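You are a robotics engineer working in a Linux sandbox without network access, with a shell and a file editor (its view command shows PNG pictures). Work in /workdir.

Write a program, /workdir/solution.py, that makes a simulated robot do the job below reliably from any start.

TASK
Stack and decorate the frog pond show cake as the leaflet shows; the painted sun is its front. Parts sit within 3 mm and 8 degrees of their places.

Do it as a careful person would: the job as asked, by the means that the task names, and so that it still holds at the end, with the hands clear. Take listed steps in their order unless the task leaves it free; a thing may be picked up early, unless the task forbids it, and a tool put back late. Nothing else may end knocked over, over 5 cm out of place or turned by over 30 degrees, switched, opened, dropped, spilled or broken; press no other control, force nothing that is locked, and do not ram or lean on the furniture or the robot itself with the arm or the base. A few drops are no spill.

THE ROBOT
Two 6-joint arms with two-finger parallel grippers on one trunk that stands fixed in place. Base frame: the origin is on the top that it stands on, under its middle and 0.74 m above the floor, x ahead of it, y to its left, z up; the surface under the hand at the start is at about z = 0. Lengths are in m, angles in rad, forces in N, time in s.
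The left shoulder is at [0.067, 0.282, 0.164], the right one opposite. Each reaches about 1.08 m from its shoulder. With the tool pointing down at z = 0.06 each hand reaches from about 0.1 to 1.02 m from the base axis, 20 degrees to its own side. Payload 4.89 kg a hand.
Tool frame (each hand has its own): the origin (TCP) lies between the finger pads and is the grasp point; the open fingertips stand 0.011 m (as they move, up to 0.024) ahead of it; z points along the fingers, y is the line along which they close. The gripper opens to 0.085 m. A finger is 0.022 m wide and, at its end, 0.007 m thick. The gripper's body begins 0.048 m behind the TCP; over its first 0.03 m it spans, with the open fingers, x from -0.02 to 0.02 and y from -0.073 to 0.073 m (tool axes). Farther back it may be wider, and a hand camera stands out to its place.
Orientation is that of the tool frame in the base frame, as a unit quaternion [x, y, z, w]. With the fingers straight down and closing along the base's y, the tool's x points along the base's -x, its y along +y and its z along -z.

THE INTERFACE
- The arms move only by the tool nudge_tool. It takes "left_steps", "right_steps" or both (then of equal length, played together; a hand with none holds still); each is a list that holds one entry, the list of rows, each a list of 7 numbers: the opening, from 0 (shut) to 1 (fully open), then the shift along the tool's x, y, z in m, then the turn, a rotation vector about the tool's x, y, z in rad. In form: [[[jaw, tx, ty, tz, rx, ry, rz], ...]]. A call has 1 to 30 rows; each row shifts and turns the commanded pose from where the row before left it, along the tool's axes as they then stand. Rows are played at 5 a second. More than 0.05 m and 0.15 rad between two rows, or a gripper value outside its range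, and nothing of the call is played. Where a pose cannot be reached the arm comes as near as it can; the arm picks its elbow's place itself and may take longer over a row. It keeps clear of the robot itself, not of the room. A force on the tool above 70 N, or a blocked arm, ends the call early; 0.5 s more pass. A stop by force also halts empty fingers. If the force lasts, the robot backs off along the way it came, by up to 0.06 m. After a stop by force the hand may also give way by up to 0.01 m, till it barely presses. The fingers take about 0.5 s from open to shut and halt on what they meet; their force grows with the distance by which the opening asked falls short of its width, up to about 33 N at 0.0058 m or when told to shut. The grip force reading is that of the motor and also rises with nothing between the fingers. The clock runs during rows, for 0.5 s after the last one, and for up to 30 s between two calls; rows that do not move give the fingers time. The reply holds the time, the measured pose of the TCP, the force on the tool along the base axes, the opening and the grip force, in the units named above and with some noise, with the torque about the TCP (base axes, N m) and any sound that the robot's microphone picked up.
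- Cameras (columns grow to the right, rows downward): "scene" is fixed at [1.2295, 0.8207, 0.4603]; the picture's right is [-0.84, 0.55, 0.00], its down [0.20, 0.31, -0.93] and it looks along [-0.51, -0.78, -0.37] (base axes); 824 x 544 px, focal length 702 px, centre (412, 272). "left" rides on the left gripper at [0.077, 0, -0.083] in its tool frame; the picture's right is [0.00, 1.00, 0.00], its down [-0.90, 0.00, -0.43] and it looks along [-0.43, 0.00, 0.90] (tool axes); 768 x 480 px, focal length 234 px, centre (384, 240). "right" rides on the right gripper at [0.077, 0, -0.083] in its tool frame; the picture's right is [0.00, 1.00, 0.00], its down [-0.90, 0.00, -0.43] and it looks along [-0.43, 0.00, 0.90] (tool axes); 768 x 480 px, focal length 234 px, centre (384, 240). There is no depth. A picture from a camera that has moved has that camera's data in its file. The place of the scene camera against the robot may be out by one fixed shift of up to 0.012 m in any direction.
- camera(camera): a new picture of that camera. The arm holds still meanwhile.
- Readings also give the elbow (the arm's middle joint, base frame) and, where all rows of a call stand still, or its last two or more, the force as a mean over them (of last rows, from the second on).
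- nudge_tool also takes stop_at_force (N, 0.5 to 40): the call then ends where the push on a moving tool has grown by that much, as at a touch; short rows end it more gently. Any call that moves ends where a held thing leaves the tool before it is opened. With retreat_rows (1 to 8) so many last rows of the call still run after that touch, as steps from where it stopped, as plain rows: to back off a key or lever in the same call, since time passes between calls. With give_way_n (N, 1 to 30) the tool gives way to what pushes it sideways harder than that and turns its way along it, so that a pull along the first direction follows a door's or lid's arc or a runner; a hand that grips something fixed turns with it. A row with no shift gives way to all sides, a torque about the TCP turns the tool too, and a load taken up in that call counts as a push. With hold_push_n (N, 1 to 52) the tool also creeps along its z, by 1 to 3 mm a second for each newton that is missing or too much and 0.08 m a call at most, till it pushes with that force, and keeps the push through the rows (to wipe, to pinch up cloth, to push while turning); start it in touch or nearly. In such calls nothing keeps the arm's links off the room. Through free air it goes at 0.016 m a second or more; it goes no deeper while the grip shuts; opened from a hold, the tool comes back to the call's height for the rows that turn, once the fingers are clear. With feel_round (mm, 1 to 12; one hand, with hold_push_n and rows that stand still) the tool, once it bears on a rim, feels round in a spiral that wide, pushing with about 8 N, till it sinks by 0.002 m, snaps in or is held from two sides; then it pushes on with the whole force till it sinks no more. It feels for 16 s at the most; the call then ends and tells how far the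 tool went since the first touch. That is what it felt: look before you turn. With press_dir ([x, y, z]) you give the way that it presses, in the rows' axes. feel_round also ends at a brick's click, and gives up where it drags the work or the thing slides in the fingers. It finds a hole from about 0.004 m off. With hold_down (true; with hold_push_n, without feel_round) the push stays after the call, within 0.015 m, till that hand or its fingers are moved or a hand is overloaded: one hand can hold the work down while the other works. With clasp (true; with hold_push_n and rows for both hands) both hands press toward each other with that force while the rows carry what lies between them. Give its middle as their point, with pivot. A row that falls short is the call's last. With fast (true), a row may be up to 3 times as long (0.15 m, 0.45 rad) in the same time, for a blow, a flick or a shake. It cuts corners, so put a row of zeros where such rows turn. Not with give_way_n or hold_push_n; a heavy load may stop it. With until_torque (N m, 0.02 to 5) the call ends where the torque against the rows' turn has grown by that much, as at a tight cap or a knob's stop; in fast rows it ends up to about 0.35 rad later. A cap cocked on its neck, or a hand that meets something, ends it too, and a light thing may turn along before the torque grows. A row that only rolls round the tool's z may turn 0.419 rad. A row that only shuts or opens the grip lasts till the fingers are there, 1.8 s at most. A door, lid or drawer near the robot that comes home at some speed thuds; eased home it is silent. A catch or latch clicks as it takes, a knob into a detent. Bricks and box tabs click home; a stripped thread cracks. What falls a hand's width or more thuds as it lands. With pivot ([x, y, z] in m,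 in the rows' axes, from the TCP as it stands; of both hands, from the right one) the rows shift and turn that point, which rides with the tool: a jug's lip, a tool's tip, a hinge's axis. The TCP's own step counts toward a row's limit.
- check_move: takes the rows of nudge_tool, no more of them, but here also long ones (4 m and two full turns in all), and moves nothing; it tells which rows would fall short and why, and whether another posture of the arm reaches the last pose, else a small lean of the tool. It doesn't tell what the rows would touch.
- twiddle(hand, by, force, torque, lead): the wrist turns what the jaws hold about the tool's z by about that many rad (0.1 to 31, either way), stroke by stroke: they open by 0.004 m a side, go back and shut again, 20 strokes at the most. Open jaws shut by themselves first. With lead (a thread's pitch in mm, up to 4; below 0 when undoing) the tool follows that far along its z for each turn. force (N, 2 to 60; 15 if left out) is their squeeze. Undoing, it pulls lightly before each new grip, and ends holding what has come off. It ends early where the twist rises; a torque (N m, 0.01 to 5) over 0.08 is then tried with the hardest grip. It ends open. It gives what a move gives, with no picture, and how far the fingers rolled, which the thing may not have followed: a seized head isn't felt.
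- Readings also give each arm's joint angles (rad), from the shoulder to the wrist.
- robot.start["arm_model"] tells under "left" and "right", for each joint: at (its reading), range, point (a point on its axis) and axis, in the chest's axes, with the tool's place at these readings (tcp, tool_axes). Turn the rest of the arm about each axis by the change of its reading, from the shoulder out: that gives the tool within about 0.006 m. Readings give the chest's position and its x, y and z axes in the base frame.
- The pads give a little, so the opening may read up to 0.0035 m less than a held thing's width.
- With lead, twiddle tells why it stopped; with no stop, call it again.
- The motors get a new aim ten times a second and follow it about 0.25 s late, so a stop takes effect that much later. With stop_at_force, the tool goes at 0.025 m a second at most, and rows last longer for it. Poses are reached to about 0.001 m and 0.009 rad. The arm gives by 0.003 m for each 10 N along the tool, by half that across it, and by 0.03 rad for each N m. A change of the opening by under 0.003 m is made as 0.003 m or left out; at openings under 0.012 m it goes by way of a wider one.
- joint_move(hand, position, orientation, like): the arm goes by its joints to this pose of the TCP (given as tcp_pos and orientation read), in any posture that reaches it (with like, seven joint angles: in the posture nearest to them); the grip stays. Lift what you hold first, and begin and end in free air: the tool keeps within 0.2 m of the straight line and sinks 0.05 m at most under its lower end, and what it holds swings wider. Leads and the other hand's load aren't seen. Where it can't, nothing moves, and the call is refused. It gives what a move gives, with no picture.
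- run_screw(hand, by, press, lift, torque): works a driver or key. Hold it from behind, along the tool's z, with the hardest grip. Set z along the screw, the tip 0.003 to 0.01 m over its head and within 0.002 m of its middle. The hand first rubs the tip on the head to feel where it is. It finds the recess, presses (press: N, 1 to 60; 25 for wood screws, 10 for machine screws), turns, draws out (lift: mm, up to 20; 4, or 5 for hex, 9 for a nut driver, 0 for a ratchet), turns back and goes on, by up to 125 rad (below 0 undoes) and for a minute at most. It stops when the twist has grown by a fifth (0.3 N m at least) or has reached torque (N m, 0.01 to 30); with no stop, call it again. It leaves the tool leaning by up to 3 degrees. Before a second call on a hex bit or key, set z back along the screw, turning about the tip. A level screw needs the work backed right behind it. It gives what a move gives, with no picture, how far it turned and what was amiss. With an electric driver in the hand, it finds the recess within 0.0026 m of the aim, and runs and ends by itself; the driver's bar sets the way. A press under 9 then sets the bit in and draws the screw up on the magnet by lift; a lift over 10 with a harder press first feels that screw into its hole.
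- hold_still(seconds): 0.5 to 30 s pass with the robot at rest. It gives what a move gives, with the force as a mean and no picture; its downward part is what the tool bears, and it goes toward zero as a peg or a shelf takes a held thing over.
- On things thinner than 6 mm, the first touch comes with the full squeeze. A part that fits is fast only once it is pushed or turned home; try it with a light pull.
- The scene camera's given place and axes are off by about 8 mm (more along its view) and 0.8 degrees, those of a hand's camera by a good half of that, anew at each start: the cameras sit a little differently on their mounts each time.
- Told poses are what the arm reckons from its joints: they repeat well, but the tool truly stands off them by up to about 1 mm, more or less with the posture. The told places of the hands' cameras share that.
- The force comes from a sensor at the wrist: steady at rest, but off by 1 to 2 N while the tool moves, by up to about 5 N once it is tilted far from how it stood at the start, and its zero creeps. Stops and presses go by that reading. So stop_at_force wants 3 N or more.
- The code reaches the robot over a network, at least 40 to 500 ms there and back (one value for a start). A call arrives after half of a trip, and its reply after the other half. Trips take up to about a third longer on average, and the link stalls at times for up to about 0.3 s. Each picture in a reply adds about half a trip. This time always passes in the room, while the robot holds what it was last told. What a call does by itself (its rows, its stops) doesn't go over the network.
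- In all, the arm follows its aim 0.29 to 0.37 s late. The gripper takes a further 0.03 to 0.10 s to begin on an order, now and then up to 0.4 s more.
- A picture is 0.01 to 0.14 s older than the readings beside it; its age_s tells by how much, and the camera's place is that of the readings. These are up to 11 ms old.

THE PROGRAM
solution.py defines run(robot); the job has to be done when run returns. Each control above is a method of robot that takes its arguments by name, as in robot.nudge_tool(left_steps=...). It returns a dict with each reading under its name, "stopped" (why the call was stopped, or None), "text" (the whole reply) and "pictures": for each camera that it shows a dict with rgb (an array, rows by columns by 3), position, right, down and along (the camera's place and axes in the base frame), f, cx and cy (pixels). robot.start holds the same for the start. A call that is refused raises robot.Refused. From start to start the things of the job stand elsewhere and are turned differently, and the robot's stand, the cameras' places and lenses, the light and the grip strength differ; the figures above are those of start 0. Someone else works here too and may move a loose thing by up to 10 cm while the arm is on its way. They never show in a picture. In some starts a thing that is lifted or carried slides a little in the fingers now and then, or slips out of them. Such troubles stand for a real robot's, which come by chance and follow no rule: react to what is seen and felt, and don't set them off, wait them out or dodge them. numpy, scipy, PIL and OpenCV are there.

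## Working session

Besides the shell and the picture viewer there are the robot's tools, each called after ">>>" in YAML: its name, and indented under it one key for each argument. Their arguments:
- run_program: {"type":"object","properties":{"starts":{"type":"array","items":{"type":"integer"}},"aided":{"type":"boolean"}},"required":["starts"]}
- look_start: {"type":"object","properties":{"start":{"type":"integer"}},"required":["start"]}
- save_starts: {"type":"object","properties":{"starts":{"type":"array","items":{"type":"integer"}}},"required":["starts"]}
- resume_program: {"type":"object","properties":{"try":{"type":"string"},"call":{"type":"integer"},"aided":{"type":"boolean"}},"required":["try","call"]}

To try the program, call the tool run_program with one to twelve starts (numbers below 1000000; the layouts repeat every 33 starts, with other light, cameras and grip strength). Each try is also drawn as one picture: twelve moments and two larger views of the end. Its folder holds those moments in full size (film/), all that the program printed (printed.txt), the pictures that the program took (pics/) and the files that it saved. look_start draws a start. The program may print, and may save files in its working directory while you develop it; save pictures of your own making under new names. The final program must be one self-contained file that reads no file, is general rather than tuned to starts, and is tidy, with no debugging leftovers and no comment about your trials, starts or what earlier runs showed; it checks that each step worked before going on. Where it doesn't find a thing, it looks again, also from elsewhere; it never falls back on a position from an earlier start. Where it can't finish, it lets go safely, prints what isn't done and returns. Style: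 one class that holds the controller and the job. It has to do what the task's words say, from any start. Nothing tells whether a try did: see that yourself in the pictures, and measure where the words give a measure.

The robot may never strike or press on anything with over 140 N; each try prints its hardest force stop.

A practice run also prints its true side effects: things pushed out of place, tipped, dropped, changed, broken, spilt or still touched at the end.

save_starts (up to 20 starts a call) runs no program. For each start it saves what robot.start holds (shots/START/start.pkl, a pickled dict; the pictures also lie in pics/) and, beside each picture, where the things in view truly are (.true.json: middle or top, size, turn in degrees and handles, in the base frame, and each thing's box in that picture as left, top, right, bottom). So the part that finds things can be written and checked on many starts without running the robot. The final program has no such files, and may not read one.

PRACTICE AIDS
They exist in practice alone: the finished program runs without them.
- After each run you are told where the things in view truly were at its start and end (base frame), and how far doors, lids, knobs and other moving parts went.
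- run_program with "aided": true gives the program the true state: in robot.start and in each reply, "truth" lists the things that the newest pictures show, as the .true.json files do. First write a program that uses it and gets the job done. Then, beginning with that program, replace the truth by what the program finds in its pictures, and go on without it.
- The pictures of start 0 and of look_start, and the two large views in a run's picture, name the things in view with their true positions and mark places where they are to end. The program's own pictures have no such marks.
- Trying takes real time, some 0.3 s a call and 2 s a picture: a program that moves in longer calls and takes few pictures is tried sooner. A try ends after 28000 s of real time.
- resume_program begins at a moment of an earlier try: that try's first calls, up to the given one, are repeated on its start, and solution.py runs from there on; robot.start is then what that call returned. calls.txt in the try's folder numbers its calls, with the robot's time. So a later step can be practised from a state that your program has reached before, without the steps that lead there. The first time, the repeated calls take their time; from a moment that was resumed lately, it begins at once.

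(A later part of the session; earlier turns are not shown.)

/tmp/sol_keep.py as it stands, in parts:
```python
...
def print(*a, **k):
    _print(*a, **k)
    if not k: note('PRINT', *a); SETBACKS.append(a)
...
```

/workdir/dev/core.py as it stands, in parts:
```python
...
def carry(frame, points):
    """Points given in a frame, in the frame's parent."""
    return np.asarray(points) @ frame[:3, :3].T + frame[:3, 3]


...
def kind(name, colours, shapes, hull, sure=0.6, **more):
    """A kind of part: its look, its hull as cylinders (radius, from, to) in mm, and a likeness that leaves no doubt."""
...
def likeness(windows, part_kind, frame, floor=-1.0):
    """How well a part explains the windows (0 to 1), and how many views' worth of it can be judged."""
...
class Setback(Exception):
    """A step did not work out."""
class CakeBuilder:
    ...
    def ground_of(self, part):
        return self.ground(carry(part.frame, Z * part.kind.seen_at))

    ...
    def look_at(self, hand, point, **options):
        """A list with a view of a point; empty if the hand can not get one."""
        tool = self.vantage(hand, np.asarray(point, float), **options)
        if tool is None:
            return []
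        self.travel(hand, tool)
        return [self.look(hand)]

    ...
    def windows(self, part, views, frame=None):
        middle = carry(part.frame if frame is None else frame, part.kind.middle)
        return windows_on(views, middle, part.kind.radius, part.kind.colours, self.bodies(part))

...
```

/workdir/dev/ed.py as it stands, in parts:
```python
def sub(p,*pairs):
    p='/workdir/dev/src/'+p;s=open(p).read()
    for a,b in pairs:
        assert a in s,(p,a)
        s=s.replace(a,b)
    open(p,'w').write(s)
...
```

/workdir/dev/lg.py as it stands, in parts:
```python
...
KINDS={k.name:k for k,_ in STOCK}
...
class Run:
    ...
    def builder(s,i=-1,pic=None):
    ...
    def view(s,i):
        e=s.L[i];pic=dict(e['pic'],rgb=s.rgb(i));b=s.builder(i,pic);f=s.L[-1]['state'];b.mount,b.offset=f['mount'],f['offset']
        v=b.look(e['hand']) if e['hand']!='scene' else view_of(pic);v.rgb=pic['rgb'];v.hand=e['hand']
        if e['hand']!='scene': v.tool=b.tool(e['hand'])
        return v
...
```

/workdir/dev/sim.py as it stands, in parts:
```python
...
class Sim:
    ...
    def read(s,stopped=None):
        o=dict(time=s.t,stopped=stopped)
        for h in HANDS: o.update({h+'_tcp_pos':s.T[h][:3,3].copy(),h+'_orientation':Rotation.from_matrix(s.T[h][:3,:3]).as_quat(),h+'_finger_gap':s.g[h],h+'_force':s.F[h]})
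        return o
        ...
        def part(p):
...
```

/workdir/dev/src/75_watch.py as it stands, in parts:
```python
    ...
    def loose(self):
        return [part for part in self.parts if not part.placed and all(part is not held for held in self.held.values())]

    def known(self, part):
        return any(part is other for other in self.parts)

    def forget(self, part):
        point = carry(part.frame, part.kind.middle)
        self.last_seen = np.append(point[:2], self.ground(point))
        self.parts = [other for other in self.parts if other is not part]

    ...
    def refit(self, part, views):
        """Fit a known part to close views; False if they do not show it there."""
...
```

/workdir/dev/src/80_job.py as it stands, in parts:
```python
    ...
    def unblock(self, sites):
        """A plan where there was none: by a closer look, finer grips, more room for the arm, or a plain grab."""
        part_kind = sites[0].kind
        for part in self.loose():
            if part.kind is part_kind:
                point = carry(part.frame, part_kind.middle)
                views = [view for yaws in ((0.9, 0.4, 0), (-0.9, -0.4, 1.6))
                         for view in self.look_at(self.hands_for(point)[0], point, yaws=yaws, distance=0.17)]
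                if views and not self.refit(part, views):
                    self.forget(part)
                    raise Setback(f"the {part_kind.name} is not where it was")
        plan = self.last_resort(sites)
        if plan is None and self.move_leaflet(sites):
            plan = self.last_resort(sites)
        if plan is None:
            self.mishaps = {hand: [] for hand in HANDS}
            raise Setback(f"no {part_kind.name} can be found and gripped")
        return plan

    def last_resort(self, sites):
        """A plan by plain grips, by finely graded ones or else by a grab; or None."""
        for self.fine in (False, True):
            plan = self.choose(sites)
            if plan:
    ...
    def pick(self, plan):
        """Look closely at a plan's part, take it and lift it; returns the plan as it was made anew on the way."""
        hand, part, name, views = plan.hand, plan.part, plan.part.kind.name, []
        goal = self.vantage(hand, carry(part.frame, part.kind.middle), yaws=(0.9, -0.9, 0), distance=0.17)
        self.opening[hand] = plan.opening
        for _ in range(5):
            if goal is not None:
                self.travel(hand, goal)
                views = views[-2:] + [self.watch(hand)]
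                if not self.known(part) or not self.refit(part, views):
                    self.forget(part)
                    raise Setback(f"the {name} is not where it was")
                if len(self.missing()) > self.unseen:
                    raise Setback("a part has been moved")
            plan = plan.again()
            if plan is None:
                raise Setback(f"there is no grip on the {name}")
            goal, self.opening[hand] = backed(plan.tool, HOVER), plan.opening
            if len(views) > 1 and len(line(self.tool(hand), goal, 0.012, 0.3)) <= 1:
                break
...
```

View /workdir/v/b.png

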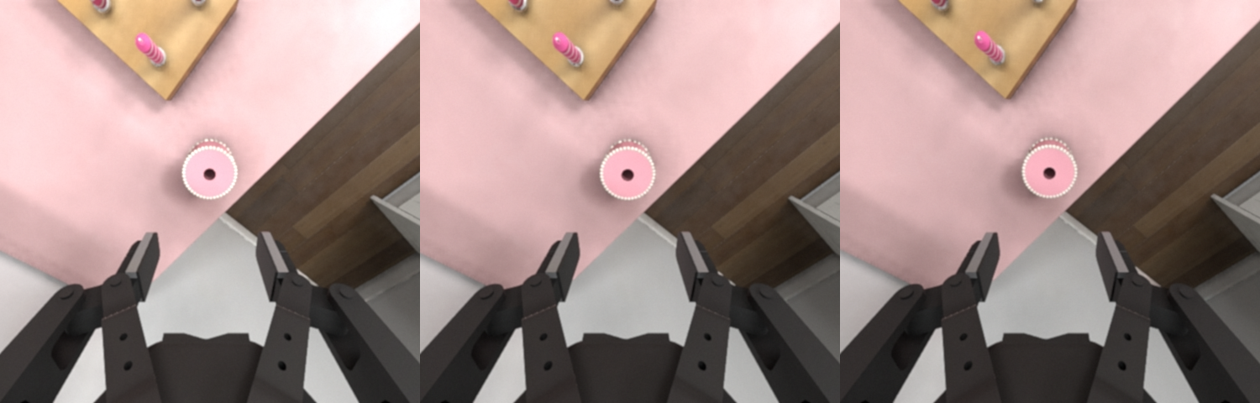

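View /workdir/v/a.png

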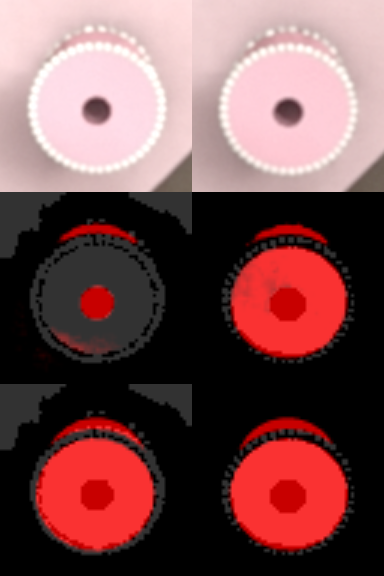

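View /workdir/v/c.png

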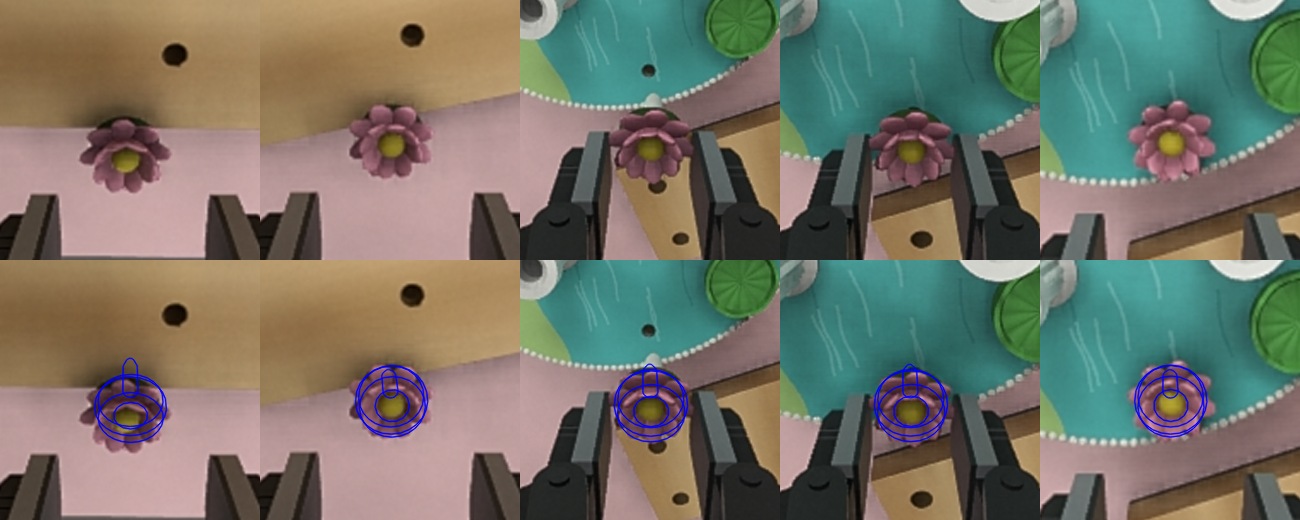

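```bash
cd /workdir/dev; cat src/40_vision.py
```

```text
# ---------------------------------------------------------------- pictures

def chroma_of(rgb):
    image = rgb.astype(np.float32) + 4
    return np.dstack([np.log(image[..., 0] / image[..., 1]), np.log(image[..., 2] / image[..., 1]),
                      image[..., 1]])


def tint_of(rgb):
    """The colour of the pink table in a picture; warm or cold light leaves its purple share alone."""
    colour = chroma_of(cv2.blur(rgb, (5, 5))[::3, ::3]).reshape(-1, 3)
    purple = 0.75 * colour[:, 0] + colour[:, 1]
    pink = (np.abs(purple - 0.14) < 0.08) & (np.abs(colour[:, 0] - 0.18) < 0.2) & (colour[:, 2] > 90)
    return np.median(colour[pink], 0) if pink.sum() > 300 else np.array([0.19, -0.02, 170.0])


def view_of(picture):
    """A picture with its camera, and its colours taken against the table's."""
    left, _, right = np.linalg.svd(np.column_stack([picture[axis] for axis in ("right", "down", "along")]))
    frame = pose(picture["position"], left @ right)
    tint, colour = tint_of(picture["rgb"]), chroma_of(picture["rgb"])
    clipped = picture["rgb"][..., 0] >= 252
    bleached = clipped & (colour[..., 0] > 0.02)
    colour[..., :2] -= tint[:2]
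    colour[..., 2] /= tint[2]
    return Record(told=frame, frame=frame, f=picture["f"], centre=np.array([picture["cx"], picture["cy"]]) - 0.5,
                  colour=colour, free=np.ones(colour.shape[:2], np.uint8),
                  unclipped=(~clipped).astype(np.uint8), bleached=bleached)


def unbleached(view):
    """A view in which the red that too much light has cut off is taken to be the table's."""
    colour = view.colour.copy()
    colour[view.bleached, 0] = 0
    return Record(**{**vars(view), "colour": colour})


def matte(colour, name):
    """How far each pixel is of a colour, from 0 to 1."""
    *limits, soft = COLOURS[name]
    result = np.ones(colour.shape[:-1], np.float32)
    for channel, (low, high) in enumerate(limits):
        inside = np.minimum(colour[..., channel] - low, high - colour[..., channel])
        result *= np.clip(inside / soft + 0.5, 0, 1)
    return result


def project(view, points):
    local = (points - view.frame[:3, 3]) @ view.frame[:3, :3]
    return view.centre + view.f * local[..., :2] / np.maximum(local[..., 2:], 0.01)


def sight(view, pixel):
    """The direction in which a pixel looks."""
    return unit(view.frame[:3, :3] @ np.append((pixel - view.centre) / view.f, 1))


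def shows(view, point, reach=0.0):
    """Whether a point, or one within reach of it, lies in the picture and clear of the gripper."""
    points = point + reach * np.array([(0, 0, 0), (1, 0, 0), (-1, 0, 0), (0, 1, 0), (0, -1, 0)]) @ view.frame[:3, :3].T
    return ndimage.map_coordinates(view.free, project(view, points)[:, ::-1].T, order=0).any()


def paint(image, pixels, value):
    """Fill the convex hull of some pixel positions."""
    hull = cv2.convexHull((np.clip(pixels, -30000, 30000) * 8).round().astype(np.int32))
    cv2.fillConvexPoly(image, hull, value, cv2.LINE_8, 3)


def plan_view(view, frame, half, step):
    """A view resampled on a frame's xy plane: colours, where they are valid, and the points."""
    xs, ys = (np.arange(-size, size + step / 2, step) for size in half)
    points = carry(frame, np.dstack([*np.meshgrid(xs, ys), np.zeros((len(ys), len(xs)))]))
    pixels = project(view, points).astype(np.float32)
    colour = cv2.remap(view.colour, pixels, None, cv2.INTER_LINEAR)
    return colour, cv2.remap(view.free, pixels, None, cv2.INTER_NEAREST) > 0, points


def opened(mask, size):
    disc = cv2.getStructuringElement(cv2.MORPH_ELLIPSE, (size, size))
    return cv2.morphologyEx(mask.astype(np.uint8), cv2.MORPH_OPEN, disc) > 0


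def regions(mask):
    """The connected regions of a mask, largest first."""
    labels, count = ndimage.label(mask)
    sizes = np.bincount(labels.ravel(), minlength=count + 1)[1:]
    return (labels == 1 + index for index in np.argsort(-sizes))


def rectangle(points):
    """Least rectangle round points on a level: its frame, with x the long way, and half sizes."""
    (x, y), sizes, degrees = cv2.minAreaRect(points[:, :2].astype(np.float32) / MM)
    yaw = np.radians(degrees) + (np.pi / 2 if sizes[0] < sizes[1] else 0)
    return pose((x * MM, y * MM, points[0, 2]), turn(Z * yaw)), np.sort(sizes)[::-1] * MM / 2


def find_hole(view, frame, hole, search):
    """The pixel at the middle of a dark hole that is expected at a place in a frame, or None."""
    *place, bore = hole
    size, step = bore + search + 2 * MM, 0.3 * MM
    colour, valid, points = plan_view(view, frame @ pose(place), (size, size), step)
    bright = colour[..., 2]
    if not valid.all():
        return None
    ground = np.percentile(bright, 75)
    best = None
    for region in regions(bright < 0.66 * ground):
        share = region.sum() * step ** 2 / (np.pi * bore ** 2)
        if share < 0.45:
            break
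        wide = cv2.dilate(region.astype(np.uint8), np.ones((9, 9))) > 0
        rim = (cv2.dilate(wide.astype(np.uint8), np.ones((3, 3))) > 0) & ~wide
        spread = np.linalg.eigvalsh(np.cov(np.argwhere(region).T))
        touches = region[[0, -1]].any() or region[:, [0, -1]].any()
        if share > 1.5 or touches or spread[1] > 1.5 * spread[0] or bright[rim].min() < 0.72 * ground:
            continue
        weight = wide * np.clip((0.84 - bright / np.median(bright[rim])) / 0.3, 0, 1)
        middle = np.tensordot(weight, points, 2) / weight.sum()
        off = np.linalg.norm(middle - carry(frame, place))
        if best is None or off < best[0]:
            best = off, middle
    return None if best is None else project(view, best[1])


def find_socket(view, frame, hole, search):
    """Like find_hole, for the shallow socket in a pillar's top, which is known by the white ring round it."""
    *place, bore = hole
    step, edge = 0.3 * MM, 30
    colour, valid, points = plan_view(view, frame @ pose(place), (edge * step + search,) * 2, step)
    bright = colour[..., 2] * matte(colour, "white") * valid
    image = np.clip(bright / (np.percentile(bright, 90) + 0.01), 0.6, 1).astype(np.float32)
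    radii = np.hypot(*np.mgrid[-edge:edge + 1, -edge:edge + 1]) * step
    rim, disc = np.clip((radii - bore) / MM + 0.5, 0, 1).astype(np.float32), radii < edge * step
    match = np.nan_to_num(cv2.matchTemplate(image, rim, cv2.TM_CCOEFF_NORMED, mask=disc.astype(np.float32)), posinf=0)
    row, column = np.unravel_index(match.argmax(), match.shape)
    inside = 0 < min(row, column) and max(row, column) < len(match) - 1
    if inside and match.max() > 0.7 and valid[row:, column:][:len(disc), :len(disc)][disc].all():
        return project(view, points[row + edge, column + edge])
    return None


def moved_level(frame, change):
    """A frame shifted by three numbers and turned about the vertical by a fourth."""
    return pose(frame[:3, 3] + change[:3], turn(Z * change[3]) @ frame[:3, :3])


def spot_holes(views, frame, holes, search):
    """The holes of a pattern that views show, each as (view, point in the pattern, pixel)."""
    found = [(view, np.array(hole[:3]), (find_socket if hole[3] == SOCKET_BORE else find_hole)(view, frame, hole, search))
             for view in views for hole in holes]
    return [item for item in found if item[2] is not None]


def hole_misses(found, frame):
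    return np.concatenate([project(view, carry(frame, point)) - pixel for view, point, pixel in found])


def fit_holes(views, frame, holes, searches=(0.004, 0.002), leeway=(0.05, 0.05, 0.02, 0.5)):
    """Fit a level pattern of holes to views: its frame and the holes that agree with it."""
    start, found = frame, []
    for search in searches:
        found = spot_holes(views, frame, holes, search)
        if not found:
            return start, []
        fit = least_squares(
            lambda amounts: np.append(hole_misses(found, moved_level(start, amounts * leeway)), 0.2 * amounts),
            np.zeros(4), loss="soft_l1", f_scale=0.5)
        frame = moved_level(start, fit.x * leeway)
    return frame, [item for item in found if np.linalg.norm(hole_misses([item], frame)) < 1.5]


def fit_mount(found, frame):
    """A camera's error on its mount, a pattern's frame and the miss, from holes seen in several views."""
    def misses(change):
        for view, _, _ in found:
            view.frame = view.told @ pose(change[4:7], turn(change[7:]))
        return np.append(hole_misses(found, moved_level(frame, change)), 30 * change[4:])

    change = np.zeros(10)
    for scale in (3, 0.3):
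        change = least_squares(misses, change, loss="cauchy", f_scale=scale, x_scale=0.001).x
    return pose(change[4:7], turn(change[7:])), moved_level(frame, change), np.percentile(np.abs(misses(change)), 80)


def find_cake(view):
    """The cake's rough frame from the colours of its top, or None."""
    step = 0.003
    colour, valid, points = plan_view(view, pose((0.75, 0, CAKE_TOP)), (0.4, 0.45), step)
    top = (matte(colour, "pond") > 0.5) & valid
    size = 2 * int(0.09 / step) + 1
    disc = cv2.getStructuringElement(cv2.MORPH_ELLIPSE, (size, size)).astype(np.float32)
    cover, water = (cv2.filter2D(mask.astype(np.float32), -1, disc / disc.sum(), borderType=cv2.BORDER_CONSTANT)
                    for mask in (top, top & (matte(colour, "teal") > 0.5)))
    cover *= water > 0.6 * water.max()
    if cover.max() < 0.25:
        return None
    middle = points[np.unravel_index(cover.argmax(), cover.shape)]
    inside = np.linalg.norm(points - middle, axis=-1) < CAKE_RADIUS
    bank = opened(top & inside & (colour[..., 1] < -0.17) & (colour[..., 0] > -0.5), 3)
    if not bank.any():
        return None
    back = points[next(regions(bank))].mean(0) - middle
    return pose(middle, turn(Z * (np.arctan2(back[1], back[0]) - np.pi / 2)))


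def cake_in(view, yaw=None, holes=CAKE_HOLES):
    """The cake's frame by the holes in one view, and those holes; its turn may be given roughly."""
    frame = find_cake(view)
    if frame is None:
        return None, []
    yaws = heading(frame) + np.radians((0, -10, 10, -20, 20, -30, 30, -40, 40)) if yaw is None else [yaw]
    return max((fit_holes([view], pose(frame[:3, 3], turn(Z * yaw)), holes, (0.009, 0.003)) for yaw in yaws),
               key=lambda fit: len(fit[1]))


def table_plan(views, name, height=0.0, step=0.003):
    """Where views show a colour on a level, where they show anything, and the points."""
    votes = seen = 0
    for view in views:
        colour, valid, points = plan_view(view, pose((0.7, 0, height)), (0.55, 0.9), step)
        votes, seen = votes + valid * matte(colour, name), seen + valid
    return votes / np.maximum(seen, 1), seen > 0, points


def find_table(views):
    """The table's frame, with x along it toward the left, and its half sizes; or None."""
    share, _, points = table_plan(views, "table")
    region = next(regions(opened(share > 0.4, 5)), None)
    if region is None:
        return None
    frame, half = rectangle(points[region])
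    frame, lacking = frame if frame[1, 0] > 0 else spun(frame, np.pi), TABLE_LENGTH / 2 - half[0]
    if not -0.025 < lacking < 0.2:
        return None
    hidden_end = -np.sign(frame[1, 3]) * (lacking > 0.04)
    return frame @ pose(X * lacking * hidden_end), half + (lacking * abs(hidden_end), 0)


def find_leaflet(view, table, half, cake):
    """The frame at the middle of the leaflet's foot, with x toward the reader, and its doubt; or None."""
    colour, valid, points = plan_view(view, pose(cake[:3, 3] * (1, 1, 0) - 0.27 * X), (0.16, 0.4), 0.002)
    on_table = np.abs(carry(inverse(table), points)[..., 0]) < half[0] - 0.02
    off_cake = np.linalg.norm((points - cake[:3, 3])[..., :2], axis=-1) > 0.135
    paper = valid & on_table & off_cake & (matte(colour, "table") < 0.5)
    plain = ndimage.binary_fill_holes(paper & (np.abs(colour[..., 1]) < 0.2))
    region = next(regions(ndimage.binary_opening(plain, np.ones((11, 11)))), None)
    if region is None:
        return None
    columns = np.flatnonzero(region.any(1))
    front = np.array([points[row, np.flatnonzero(region[row])[-1], :2] for row in columns])
    best = np.zeros(len(front), bool)
    for first in range(0, len(front) - 60, 8):
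        along = unit(front[first + 60] - front[first])
        near = np.abs((front - front[first]) @ (along[1], -along[0])) < 0.003
        best = max(best, near, key=np.sum)
    if best.sum() < 100:
        return None
    foot = front[best]
    slope, offset = np.polyfit(foot[:, 1], foot[:, 0], 1)
    doubt = abs(np.ptp(foot[:, 1]) * np.hypot(1, slope) - LEAFLET_SIZE[0]) / 2
    y = (foot[:, 1].min() + foot[:, 1].max()) / 2
    return Record(frame=pose((offset + slope * y, y, 0), turn(-Z * np.arctan(slope))), doubt=doubt) if doubt < 0.05 else None


def find_board(views, board):
    """The frame in the top of a wooden board, or None."""
    share, _, points = table_plan(views, "wood", board.height)
    for region in regions(opened(ndimage.binary_closing(share > 0.5, iterations=2), 5)):
        frame, half = rectangle(points[region])
        if np.abs(half - board.half).max() < 0.015:
            fits = [fit_holes(views, frame @ pose(rotation=turn(Z * yaw)), board.holes, (0.008, 0.003))
                    for yaw in (0, np.pi)]
            fitted, found = max(fits, key=lambda fit: len(fit[1]))
            return fitted if len(found) >= 4 else frame
    return None
```

```bash
cd /workdir/dev; cat src/50_parts.py
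```

```text
# ---------------------------------------------------------------- finding parts

WINDOW, FINE = 64, 3


def lens(view):
    return np.array([[view.f, 0, view.centre[0]], [0, view.f, view.centre[1]], [0, 0, 1]])


def telling(view, shape, step, colours, bodies, middle=None):
    """Per colour, the pixels (every `step`th) where known solids neither show it nor hide `middle`."""
    origin = view.frame[:3, 3]
    rows, columns = np.mgrid[step // 2:shape[0]:step, step // 2:shape[1]:step]
    rays = np.column_stack([columns.ravel(), rows.ravel(), np.ones(rows.size)])
    rays = rays @ (view.frame[:3, :3] @ np.linalg.inv(lens(view))).T
    rays /= np.linalg.norm(rays, axis=1, keepdims=True)
    depth = np.full(len(rays), np.inf)
    tells = np.tile([colour in ("green", "magenta", "crimson", "rose") for colour in colours], (len(rays), 1))
    for body in bodies:
        way = body.frame[:3, 3] - origin
        near = np.flatnonzero(way @ way - (rays @ way) ** 2 < (body.reach + 0.004) ** 2)
        if not len(near):
            continue
        distance = entry(body, origin, rays[near], 2 * MM)
        first = distance < depth[near]
        hides = middle is not None and np.diff(
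            distance_to(body, np.array([middle, middle + MM * unit(origin - middle)])))[0] < 0
        depth[near[first]] = distance[first]
        tells[near[first]] = [not hides and colour not in body.colours for colour in colours]
    return tells.reshape(*rows.shape, len(colours))


def shrunk(image):
    return cv2.resize(image, (WINDOW, WINDOW), interpolation=cv2.INTER_AREA).reshape(WINDOW, WINDOW, -1)


def window_on(view, middle, radius, colours, bodies):
    """A close-up from a view round a point: its camera, its colour mattes and where they count."""
    size, way = WINDOW * FINE, middle - view.frame[:3, 3]
    window = Record(frame=pose(view.frame[:3, 3], swing(view.frame[:3, 2], way) @ view.frame[:3, :3]),
                    f=size / 2 * np.linalg.norm(way) / radius, centre=np.full(2, (size - 1) / 2),
                    colours=colours)
    warp = lens(view) @ view.frame[:3, :3].T @ window.frame[:3, :3] @ np.linalg.inv(lens(window))
    colour, free, unclipped = (
        cv2.warpPerspective(image, warp, (size, size), flags=cv2.INTER_LINEAR | cv2.WARP_INVERSE_MAP)
        for image in (view.colour, view.free, view.unclipped))
    window.seen = shrunk(np.dstack([matte(colour, name) for name in colours]))
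    sound = shrunk(np.dstack([free & unclipped if name in ("white", "rose", "magenta") else free for name in colours]))
    window.counts = (telling(window, (size, size), FINE, colours, bodies, middle) & (sound > 0)).astype(np.float32)
    return window


def windows_on(views, middle, radius, colours, bodies, most=4):
    """Close-ups round a point from the nearest views that show it."""
    views = [view for view in views if shows(view, middle, reach=radius / 3)]
    views.sort(key=lambda view: np.linalg.norm(view.frame[:3, 3] - middle))
    return [window_on(view, middle, radius + 8 * MM, colours, bodies) for view in views[:most]]


def drawn(window, part_kind, frame, floor):
    """The mattes that a part would show in a window; what lies below `floor` is hidden."""
    image = np.zeros((WINDOW * FINE, WINDOW * FINE, len(window.colours)), np.uint8)
    points = carry(frame, part_kind.points)
    points[:, 2] = np.maximum(points[:, 2], floor)
    pixels = project(window, points)
    distances = np.linalg.norm(carry(frame, part_kind.middles) - window.frame[:3, 3], axis=1)
    for index in np.argsort(-distances):
        _, colour, share = part_kind.shapes[index]
        paint(image, pixels[part_kind.spans[index]], [255 * share * (name == colour) for name in window.colours])
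    return shrunk(image) * np.float32(1 / 255)


def likeness(windows, part_kind, frame, floor=-1.0):
    """How well a part explains the windows (0 to 1), and how many views' worth of it can be judged."""
    common = either = judged = 0.0
    for window in windows:
        model = drawn(window, part_kind, frame, floor)
        near = cv2.dilate(model.max(2), np.ones((9, 9)))[..., None] > 0.3
        common += (np.minimum(model, window.seen) * window.counts).sum()
        either += (np.maximum(model, window.seen * near) * window.counts).sum()
        judged += (model * window.counts).sum() / max(model.sum(), 1)
    return common / max(either, 1), judged


def freedom(shifts=(), turns=()):
    """Ways for a part to move, as rows of shift and turn; each is given as (direction, leeway)."""
    return np.array([np.append(axis * leeway, (0, 0, 0)) for axis, leeway in shifts]
                    + [np.append((0, 0, 0), axis * leeway) for axis, leeway in turns])


def fit_part(windows, part_kind, frame, ways, floor=-1.0, blurs=(3, 3, 2, 2, 1.2, 1.2, 1.2), pivot=None):
    """Move a part's frame in the given ways until its drawing matches the windows."""
    pivot = carry(frame, part_kind.middle) if pivot is None else pivot
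    probes = 0.6 * MM / (np.linalg.norm(ways[:, :3], axis=1)
                         + np.linalg.norm(ways[:, 3:], axis=1) * part_kind.radius / 2)

    def moved(amounts):
        change = amounts @ ways
        return pose(pivot + change[:3], turn(change[3:])) @ pose(-pivot) @ frame

    def misfit(amounts, blur):
        trial = moved(amounts)
        return np.concatenate([
            cv2.GaussianBlur((drawn(window, part_kind, trial, floor) - window.seen) * window.counts,
                             (0, 0), blur).ravel() for window in windows])

    amounts = np.zeros(len(ways))
    for blur in blurs:
        here = misfit(amounts, blur)
        slopes = np.array([(misfit(amounts + step, blur) - misfit(amounts - step, blur)) / (2 * step.sum())
                           for step in np.diag(probes)])
        curvature = slopes @ slopes.T + np.eye(len(ways))
        step = np.linalg.solve(curvature, -slopes @ here - amounts)
        step /= max(1, np.abs(step / probes).max() / (4 * blur))
        amounts = min((amounts + step * size for size in (0.4, 1, 2)),
                      key=lambda trial: (misfit(trial, blur) ** 2).sum() + trial @ trial)
    return moved(amounts)


def any_way(part_kind, frame, shift=0.02, rise=0.02, tilt=0.5):
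    first, second, axis = frame[:3, :3].T
    turns = [(Z, 0.5), (unit(np.cross(axis, Z)), tilt)] if abs(axis[2]) < 0.9 else [(first, tilt), (second, tilt)]
    return freedom([(X, shift), (Y, shift), (Z, rise)], turns + [(axis, 0.5)] * (not part_kind.round))


def lowest(part_kind, frame):
    """The height at which a part touches what it rests on."""
    points = part_kind.balls[:, :3] if abs(frame[2, 2]) > 0.9 or abs(frame[2, 2]) < 0.1 else part_kind.points
    return carry(frame, points)[:, 2].min()


def attitudes(part_kind):
    """The ways in which a part may have come to rest."""
    spins = [np.eye(3)] if part_kind.round else [turn(Z * spin) for spin in np.arange(8) * np.pi / 4]
    return spins + [turn(Z * yaw) @ turn(Y * np.radians(tilt)) @ spin for tilt in part_kind.lying
                    for yaw in np.arange(1 if tilt == 180 else 8) * np.pi / 4 for spin in spins]


def recognise(views, point, kinds, bodies, ground, again=True):
    """The kind and frame of the part that best explains the views round a point, and how well."""
    colours = tuple(dict.fromkeys(colour for part_kind in kinds for colour in part_kind.colours))
    witnesses = windows_on(views, point, max(part_kind.radius for part_kind in kinds) * 1.2, colours, bodies, 6)
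    windows = witnesses[:3]
    if not windows:
        return None
    floor, ray = ground(point), unit(point - windows[0].frame[:3, 3])
    results = []
    for part_kind in kinds:
        def resting(rotation, depth=0.0):
            frame = pose(point - part_kind.seen_at * rotation[:, 2], rotation)
            return shifted(frame, ray * (floor - depth - lowest(part_kind, frame)) / min(ray[2], -0.4))

        guesses = [resting(rotation) for rotation in attitudes(part_kind)]
        guesses += [resting(guess[:3, :3], part_kind.peg) for guess in guesses if floor > 0.02 and guess[2, 2] > 0.99]
        guesses.sort(key=lambda guess: -likeness(windows, part_kind, guess, floor)[0] - 0.3 * (abs(guess[2, 2]) > 0.99))
        for guess in guesses[:6 if part_kind.round else 16]:
            ways = any_way(part_kind, guess, rise=0.002, tilt=0.1)
            frame = fit_part(windows, part_kind, guess, ways, floor, (3, 3, 2, 1.2))
            score, judged = likeness(witnesses, part_kind, frame, floor)
            score = score * min(judged / 0.6, 1) + min(part_kind.doubt / 2, 0.1) * (frame[2, 2] > 0.98)
            results.append(Record(kind=part_kind, frame=frame, score=score))
    best = max(results, key=lambda result: result.score)
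    centre = carry(best.frame, Z * best.kind.seen_at)
    if again and best.score > 0.3 and (abs(ground(centre) - floor) > 0.004 or np.linalg.norm(centre - point) > 0.012):
        return recognise(views, centre, kinds, bodies, ground, again=False)
    return best


def blobs(views, colour, bodies):
    """Points where a colour shows that known solids do not explain, the surest first."""
    masks = []
    for view in views:
        tells = telling(view, view.free.shape, 3, (colour, "table"), bodies).all(2).astype(np.uint8)
        tells = cv2.erode(cv2.resize(tells, view.free.shape[::-1], interpolation=cv2.INTER_NEAREST), np.ones((3, 3)))
        masks.append(((tells & view.free) > 0, opened(matte(view.colour, colour) * view.unclipped > 0.5, 3)))
    heights = np.arange(0.004, 0.1, 0.003)
    found = []
    for view, (tells, shown) in zip(views, masks):
        _, _, stats, centres = cv2.connectedComponentsWithStats((tells & shown).astype(np.uint8))
        for area, centre in zip(stats[1:, 4], centres[1:]):
            ray = sight(view, centre)
            if ray[2] > -0.35:
                continue
            reach = min(view.frame[2, 3] / -ray[2], *(entry(body, view.frame[:3, 3], ray[None], 0)[0] for body in bodies))
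            distances = reach + heights / ray[2]
            size = area * (distances[5] / view.f) ** 2 * (ray @ view.frame[:3, 2]) ** 3
            if size < 50 * MM ** 2:
                continue
            points = view.frame[:3, 3] + np.outer(distances, ray)
            votes = -0.6 * heights - 2.0 * np.abs(heights - 0.025)
            for other, (other_tells, other_shown) in zip(views, masks):
                if other is not view:
                    pixels = project(other, points)[:, ::-1].T
                    counts, agrees = (ndimage.map_coordinates(mask.view(np.uint8), pixels, order=0)
                                      for mask in (other_tells, other_shown))
                    votes = votes + counts * (1.5 * agrees - 0.5)
            votes = ndimage.gaussian_filter1d(votes, 1.5, mode="nearest")
            found.append((votes.max() + size / 0.0005, points[votes.argmax()]))
    return [point for weight, point in sorted(found, key=lambda item: -item[0]) if weight > -0.2]
```

```bash
cd /workdir/dev; cat > f5.py <<'E'
from lg import *
import re
out=[]
for name in sys.argv[1:]:
    try: r=Run(name)
    except Exception as e: continue
    txt=open(r.dir+'/notes.txt').read()
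    prev=-9
    for m in re.finditer(r'refit True ([a-z ]+) pic(\d+) \[([^\]]+)\] (\S+) (\S+)',txt):
        i=int(m[2]);second=(i==prev+1);prev=i
        if not second or i+1>=len(r.L): continue
        b=r.builder(i);k=KINDS[m[1]];pos=np.array(m[3].split(),float)/1e3
        p=min((p for p in b.parts if p.kind is k),key=lambda p:np.linalg.norm(p.frame[:3,3]-pos))
        q=min((p for p in r.builder(i+1).parts if p.kind is k),key=lambda p:np.linalg.norm(p.frame[:3,3]-pos),default=None)
        if q is not None and np.linalg.norm(q.frame[:3,3]-pos)<0.0002: p.frame=q.frame
        v=r.view(i);s,j=likeness(b.windows(p,[v]),k,p.frame,b.ground_of(p))
        out.append((round(float(s/k.likeness),2),round(float(s),2),round(float(j),2),m[5],k.name,name,i))
out.sort()
print(len(out));[print(o) for o in out[:16]]
E
export OMP_NUM_THREADS=1; (python f5.py $(cd ../runs; ls -d 025* 022*) > o1.txt &  python f5.py $(cd ../runs; ls -d 019* 018* 017*|tail -16) > o2.txt; wait); cat o1.txt o2.txt
```

```text
273
(0.73, 0.33, 0.94, '0.57', 'middle tier', '025_start76', 77)
(1.15, 0.62, 0.4, '0.71', 'pillar', '022_start69', 37)
(1.2, 0.5, 0.97, '0.58', 'water lily', '025_start77', 65)
(1.27, 0.69, 1.0, '0.74', 'pillar', '025_start71', 24)
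(1.31, 0.54, 1.0, '0.67', 'water lily', '025_start131', 58)
(1.31, 0.71, 0.19, '0.77', 'pillar', '025_start75', 36)
(1.34, 0.55, 1.0, '0.62', 'water lily', '025_start76', 56)
(1.34, 0.72, 0.68, '0.82', 'pillar', '025_start72', 28)
(1.35, 0.76, 0.54, '0.87', 'lily pad', '022_start95', 47)
(1.39, 0.78, 1.0, '0.84', 'lily pad', '022_start88', 36)
(1.42, 0.58, 1.0, '0.62', 'water lily', '025_start75', 67)
(1.44, 0.74, 1.0, '0.71', 'frog', '022_start69', 111)
(1.45, 0.6, 0.95, '0.66', 'water lily', '022_start98', 56)
(1.45, 0.6, 1.0, '0.69', 'water lily', '025_start71', 61)
(1.45, 0.74, 1.0, '0.7', 'frog', '022_start69', 114)
(1.45, 0.82, 0.9, '0.86', 'lily pad', '025_start101', 34)
329
(1.17, 0.66, 1.0, '0.78', 'lily pad', '017_start73', 42)
(1.34, 0.72, 0.95, '0.61', 'pillar', '018_start55', 44)
(1.36, 0.76, 1.0, '0.84', 'lily pad', '018_start54', 53)
(1.38, 0.75, 0.83, '0.82', 'pillar', '019_start61', 30)
(1.39, 0.57, 1.0, '0.67', 'water lily', '018_start59', 56)
(1.39, 0.75, 1.0, '0.82', 'pillar', '019_start62', 32)
(1.4, 0.75, 0.49, '0.82', 'pillar', '019_start66', 36)
(1.43, 0.77, 0.31, '0.76', 'pillar', '018_start56', 30)
(1.43, 0.8, 1.0, '0.81', 'lily pad', '019_start65', 52)
(1.43, 0.8, 1.0, '0.82', 'lily pad', '019_start65', 56)
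(1.43, 0.8, 1.0, '0.86', 'lily pad', '018_start59', 43)
(1.43, 0.81, 1.0, '0.83', 'lily pad', '018_start56', 47)
(1.44, 0.78, 1.0, '0.83', 'pillar', '018_start59', 31)
(1.44, 0.81, 0.88, '0.83', 'lily pad', '019_start62', 50)
(1.45, 0.78, 1.0, '0.83', 'pillar', '019_start64', 26)
(1.45, 0.81, 1.0, '0.81', 'lily pad', '019_start65', 51)
```

```bash
cd /workdir/dev; cat > p.py <<'E'
from ed import *
sub('75_watch.py',
('''        for part in self.loose():
            if np.linalg.norm((part.frame - view.frame)[:3, 3]) < 0.3:
                score, judged = likeness(self.windows(part, [view]), part.kind, part.frame, self.ground_of(part))
                if judged > 0.7 and score < 0.15:
                    self.forget(part)
        return view
''','''        for part in self.loose():
            if np.linalg.norm((part.frame - view.frame)[:3, 3]) < 0.3 and self.absent(part, view, 0.15):
                self.forget(part)
        return view

    def absent(self, part, view, least):
        """Whether a view shows a part's place plainly, and what is there is too little like it."""
        score, judged = likeness(self.windows(part, [view]), part.kind, part.frame, self.ground_of(part))
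        return judged > 0.7 and score < least

    def locate(self, hand, part, views):
        """Fit a part to close views, adding one at a slant if they leave it in doubt; False if it has gone."""
        if not self.known(part):
            return False
        if not self.refit(part, views):
            views += self.look_at(hand, carry(part.frame, part.kind.middle), tilt=-0.45 * Y)
            if not self.refit(part, views[-2:]):
                return False
        return not self.absent(part, views[-1], part.kind.likeness)
'''))
sub('80_job.py',('if not self.known(part) or not self.refit(part, views):\n                    self.forget(part)\n                    raise Setback(f"the {name}','if not self.locate(hand, part, views):\n                    self.forget(part)\n                    raise Setback(f"the {name}'))
E
python p.py; sh mk.sh m4.py; cat src/70_survey.py; cat m7.py m5.py
```

```text
    # ------------------------------------------------------------ getting to know the table

    def rough_cake(self):
        """The cake's frame from the scene camera, or else from hands raised over the table."""
        frame = find_cake(view_of(self.robot.camera(camera="scene")["pictures"]["scene"]))
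        for hand in HANDS:
            if frame is None:
                frame = find_cake(self.look(hand))
        if frame is None:
            raise Setback("the cake is not to be seen")
        return frame

    def overview(self, hand, shift):
        """A view of the whole table from above the leaflet."""
        position = self.cake.frame[:3, 3] * (1, 0, 0) + (-0.17, HANDS[hand] * 0.15, 0.41) + shift
        self.travel(hand, pose(np.maximum(position, (0.4, -1, 0)), pointing_down(0)))
        return self.look(hand)

    def find_surroundings(self, views):
        """Place the table, with the wall at its right end, and the leaflet."""
        views = [unbleached(view) for view in views]
        table = find_table(views)
        leaflets = list(filter(None, (find_leaflet(view, *table, self.cake.frame) for view in views))) if table else []
        if leaflets:
            self.table = Record(frame=table[0], half=table[1])
            self.leaflet = min(leaflets, key=lambda leaflet: leaflet.doubt)
            self.leaflet.home = self.leaflet.frame

    def cake_holes_in(self, views):
        """The cake's holes in those of some views that show the cake where the latest one does."""
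        fits = [fit for fit in (cake_in(view, heading(self.cake.frame)) for view in views) if len(fit[1]) >= 6]
        if fits:
            self.cake.frame = pose((*fits[-1][0][:2, 3], CAKE_TOP), fits[-1][0][:3, :3])
        return [item for frame, found in fits if np.linalg.norm((frame - self.cake.frame)[:2, 3]) < 0.018 for item in found]

    def calibrate(self, hand, views):
        """Find a camera's error on its mount from the cake's holes; returns these and more views."""
        known = self.cake.frame[:3, 3] if any(offset.any() for offset in self.offset.values()) else None
        angles = [(0, -0.3 * Y), (1.4, 0.2 * X), (-1.4, -0.2 * X)]
        for twist, tilt in angles:
            views = views + self.look_at(hand, self.cake.frame[:3, 3], yaws=(twist,), tilt=tilt, distance=0.17)
        views = views + self.look_round(hand)
        for twist, tilt in angles + [(0, 0.1 * X), (0.7, -0.2 * Y), (-0.7, -0.2 * Y), (1.8, -0.2 * Y)]:
            found = self.cake_holes_in(views)
            turns = [heading(view.told) for view, _, _ in found]
            if len(found) >= 40 and np.ptp(np.unwrap(turns)) > 1.5:
                mount, frame, miss = fit_mount(found, self.cake.frame)
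                if miss < 0.35 and np.linalg.norm(turn_of(mount[:3, :3])) < 0.04:
                    break
                for view in views:
                    view.frame = view.told
            views = views + self.look_at(hand, self.cake.frame[:3, 3], yaws=(twist,), tilt=tilt, distance=0.17)
        else:
            raise Setback(f"the {hand} camera could not be calibrated")
        agrees = known is not None and np.linalg.norm((known - frame[:3, 3])[:2]) < 0.005
        self.offset[hand] = known - frame[:3, 3] if agrees else Z * (CAKE_TOP - frame[2, 3])
        self.mount[hand], self.cake.frame = mount, shifted(frame, self.offset[hand])
        for view in views:
            view.told = shifted(view.told, self.offset[hand])
            view.frame = view.told @ mount
        return views

    def look_round(self, hand):
        return [view for point, yaws in self.lookouts(hand)[:3] for view in self.look_at(hand, point, yaws=yaws, distance=0.27)]

    def lookouts(self, hand):
        """Points of the table for a hand to look at, with the hand's turn for each."""
        side = HANDS[hand]
        spots = [(-0.14, 0.3, 0), (0.14, 0.3, 0), (0.2, 0.1, 1.2), (-0.17, 0.1, 1.2), (0.2, 0.36, -1.2),
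                 (0, 0.42, 1.2), (-0.25, 0.38, 0.8), (0, 0.18, -1.2)]
        return [(self.cake.frame[:3, 3] * (1, 0, 0) + (x, side * y, 0.02),
                 (side * yaw, side * yaw + 0.6, side * yaw - 0.6, -side * yaw)) for x, y, yaw in spots]

    def survey(self):
        """Calibrate both cameras and find everything on the table."""
        for hand in HANDS:
            tool = self.tool(hand)
            self.move(hand, [shifted(tool, Z * (0.42 - tool[2, 3]))], still=0)
        self.cake = Record(frame=self.rough_cake())
        views, overviews = [], []
        for hand in HANDS:
            own = []
            for shift in ((0, 0, 0), (-0.06, -0.08 * HANDS[hand], 0.03), (0.06, 0.08 * HANDS[hand], 0.03)):
                own.append(self.overview(hand, shift))
                if views:
                    break
                frame, found = cake_in(own[-1])
                if len(found) >= 3:
                    self.cake.frame = pose((*frame[:2, 3], CAKE_TOP), frame[:3, :3])
                    self.find_surroundings(own)
                if self.leaflet is not None:
                    break
            else:
                raise Setback("the table or the leaflet is not to be seen")
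            views, overviews = views + self.calibrate(hand, own), overviews + own
            self.find_surroundings(overviews)
        if any(self.cake_strayed(view) for view in views):
            self.check_supports("right", self.look_at("right", self.cake.frame[:3, 3], distance=0.25))
            views = [view for view in views if not self.cake_strayed(view)]
            views += self.look_round("right") + self.look_round("left")
        spots = [(hand, *spot) for hand in HANDS for spot in self.lookouts(hand)[3:]]
        for pattern in BOARDS:
            frame = find_board(views, pattern)
            for hand, point, yaws in spots:
                if frame is None:
                    views += self.look_at(hand, point, yaws=yaws, distance=0.27)
                    frame = find_board(views[-2:], pattern)
            if frame is not None:
                self.boards.append(Record(frame=frame, half=pattern.half, height=pattern.height, holes=pattern.holes))
        self.search(spots, views)

    def missing(self):
        """The kind of each part whose place is not known."""
        return [part_kind for part_kind, count in STOCK
                for _ in range(count - sum(part.kind is part_kind for part in self.parts))]

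    def search(self, spots, views):
        """Find the missing parts in some views, looking closer at doubtful ones and on at further spots."""
        spots, checked = list(spots), []
        while True:
            self.discover(views)
            doubtful = [part for part in self.loose() if part.score < part.kind.sure and len(checked) < 8
                        and all(np.linalg.norm(carry(part.frame, part.kind.middle) - point) > 0.03 for point in checked)]
            if doubtful:
                checked.append(carry(doubtful[0].frame, doubtful[0].kind.middle))
                for yaws in ((0.9, 0.4, 0), (-0.9, -0.4, 1.6)):
                    views = views + self.look_at(self.hands_for(checked[-1])[0], checked[-1], yaws=yaws, distance=0.19)
                self.forget(doubtful[0])
            elif self.missing() and spots:
                hand, point, yaws = min(spots, key=lambda spot: spot[0] != self.side_of(self.missing()[0]))
                spots = [spot for spot in spots if spot[1] is not point]
                views = views + self.look_at(hand, point, yaws=yaws, distance=0.27)
            else:
                break
        self.unseen = len(self.missing())

    def hands_for(self, point):
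        """Both hands, the one on a point's side first."""
        return sorted(HANDS, key=lambda hand: -HANDS[hand] * point[1])

    def side_of(self, part_kind):
        """The hand on whose side a missing part is likelier: where it was last seen, or where its fellows are."""
        if self.last_seen is not None:
            return self.hands_for(self.last_seen)[0]
        return self.hands_for(sum((part.frame[:3, 3] for part in self.parts if part.kind is part_kind), np.zeros(3)))[0]

    def search_again(self):
        """Look round the place where a part was last seen, then over the whole table."""
        point = self.cake.frame[:3, 3] if self.last_seen is None else self.last_seen
        hand = self.hands_for(point)[0]
        views = [view for yaws in ((0.6, 0, 1.2), (-0.9, -1.4, -0.4))
                 for view in self.look_at(hand, point, yaws=yaws, distance=0.27)]
        self.check_supports(hand, views[-1:])
        spots = [(hand, *spot) for hand in HANDS for spot in self.lookouts(hand)]
        self.search(sorted(spots, key=lambda spot: np.linalg.norm(spot[1] - point)),
                    [view for view in views if not self.cake_strayed(view)])

    def discover(self, views):
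        """Add the missing parts that these views show, the clearest first."""
        unsure = []
        for colour in dict.fromkeys(colour for part_kind in self.missing() for colour in part_kind.signs):
            tried = []
            for point in blobs(views, colour, self.bodies()) if self.wanted(colour) else ():
                if self.wanted(colour) and self.in_the_open(point) and all(
                        np.linalg.norm(point - other) > 0.01 for other in tried):
                    tried.append(point)
                    part = self.identify(views, point, colour)
                    if part and part.score > part.kind.sure:
                        self.adopt(part)
                    elif part and part.score > part.kind.likeness:
                        unsure.append(part)
        for part in sorted(unsure, key=lambda part: -part.score / part.kind.sure):
            self.adopt(part)

    def identify(self, views, point, colour):
        """The part that shows a colour at a point; if none of its kind is missing, it may oust a less likely one."""
        part = recognise(views, point, kinds_showing(colour), self.bodies(), self.ground)
        if part and all(part.kind is not part_kind for part_kind in self.missing()):
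            rivals = [other for other in self.loose()
                      if other.kind is part.kind and max(other.score, part.kind.sure) < part.score - 0.03]
            if not rivals:
                return recognise(views, point, self.wanted(colour), self.bodies(), self.ground)
            self.forget(min(rivals, key=lambda other: other.score))
        return part

    def wanted(self, colour):
        """The missing kinds that can be spotted by a colour."""
        return [part_kind for part_kind in kinds_showing(colour) if any(part_kind is other for other in self.missing())]

    def in_the_open(self, point):
        """Whether a point lies over the table and in nothing that is known."""
        return (min(distance_to(body, point) for body in self.bodies()) > MM
                and min(distance_to(body, point) for body in self.barriers()) > 0.012
                and (np.abs(carry(inverse(self.table.frame), point)[:2]) < self.table.half).all())

    def adopt(self, part):
        if any(part.kind is part_kind for part_kind in self.missing()) and self.in_the_open(
                carry(part.frame, Z * part.kind.seen_at)):
            self.parts.append(Record(**vars(part), placed=False))

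def main(b):
    b.move('left',[pose((0.45,0.35,0.5),pointing_down(0))])
    b.move('left',[pose((0.42,0.6,0.5),pointing_down(0.3))]); b.look('left')
    b.move('left',[pose((0.33,0.72,0.42),pointing_down(0.9))]); b.look('left')
    b.move('right',[shifted(b.tool('right'),Z*0.15),pose((0.40,-0.33,0.48),pointing_down(0))]); b.look('right')

KNOWN={43: ([[0.99943, -0.03385, 0.0, 0.57181], [0.03385, 0.99943, 0.0, 0.02306], [0.0, 0.0, 1.0, 0.0], [0.0, 0.0, 0.0, 1.0]], [0.775, 0.034]), 40: ([[0.99843, -0.05605, 0.0, 0.35306], [0.05605, 0.99843, 0.0, 0.13776], [0.0, 0.0, 1.0, 0.0], [0.0, 0.0, 0.0, 1.0]], [0.585, 0.056])}
def main(b):
    for hand in HANDS:
        tool=b.tool(hand);b.move(hand,[shifted(tool,Z*(0.45-tool[2,3]))],still=0)
    c=b.rough_cake();s=min(KNOWN,key=lambda s:np.linalg.norm(c[:2,3]-KNOWN[s][1]));L=np.array(KNOWN[s][0])
    note(b.robot.start['arm_model'])
    sheet_=L@pose(rotation=turn(-Y*LEAFLET_LEAN))
    def go(hand,*js):
        j0=joints_for(hand,b.tool(hand),slack=True)
        b.play(hand,thinned(b.tool(hand),[arm_at(hand,j)[0] for j in joint_path([j0,*js])]))
    for hand,bearings,l0,l1 in ((('right',(-0.044,-0.011,0.022,0.054,0.115,0.22,0.365),1.05,1.33),) if s==43 else (('left',(-0.2,0,0.3,0.6),0.35,1.0),)):
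        side=HANDS[hand];C=carry(sheet_,np.array((0,side*0.212,0.306)))
        for bearing in bearings:
            J=lambda lean:np.array([bearing,lean,0.6,-1.4,0,0])
            if bearing==bearings[0]:
                j0=joints_for(hand,b.tool(hand),slack=True);go(hand,np.array([bearing,0.2,1.2,-0.6,0,0]),J(0.3))
            go(hand,J(l0))
            for lean in np.arange(l0,l1,0.02):
                st=b.play(hand,[arm_at(hand,J(x))[0] for x in lean+np.linspace(0.005,0.02,4)],still=1)
                if st: break
            q=b.reading[hand+'_joint angles'];j=joints_for(hand,b.tool(hand),slack=True)
            ahead=level(j[0]);inw=-side*level(j[0]+np.pi/2);ax=ahead*np.sin(j[1])+Z*np.cos(j[1]);Q=C-SHOULDER*(1,side,1)
            arm=arm_at(hand,j)[1];body=solid(sheet_@pose((0,0,0.153)),(0.0,0.212,0.153),())
            note(hand,bearing,'cmd',round(lean+0.02,3),'q',q[:4],'inward',mm(Q@inw),'v',mm(Q@np.cross(ax,inw)),'along',mm(Q@ax),'model',mm((distance_to(body,arm[:,:3])-arm[:,3]).min()),st and st[:90])
            b.robot.camera(camera='scene')
            go(hand,J(l0))
```

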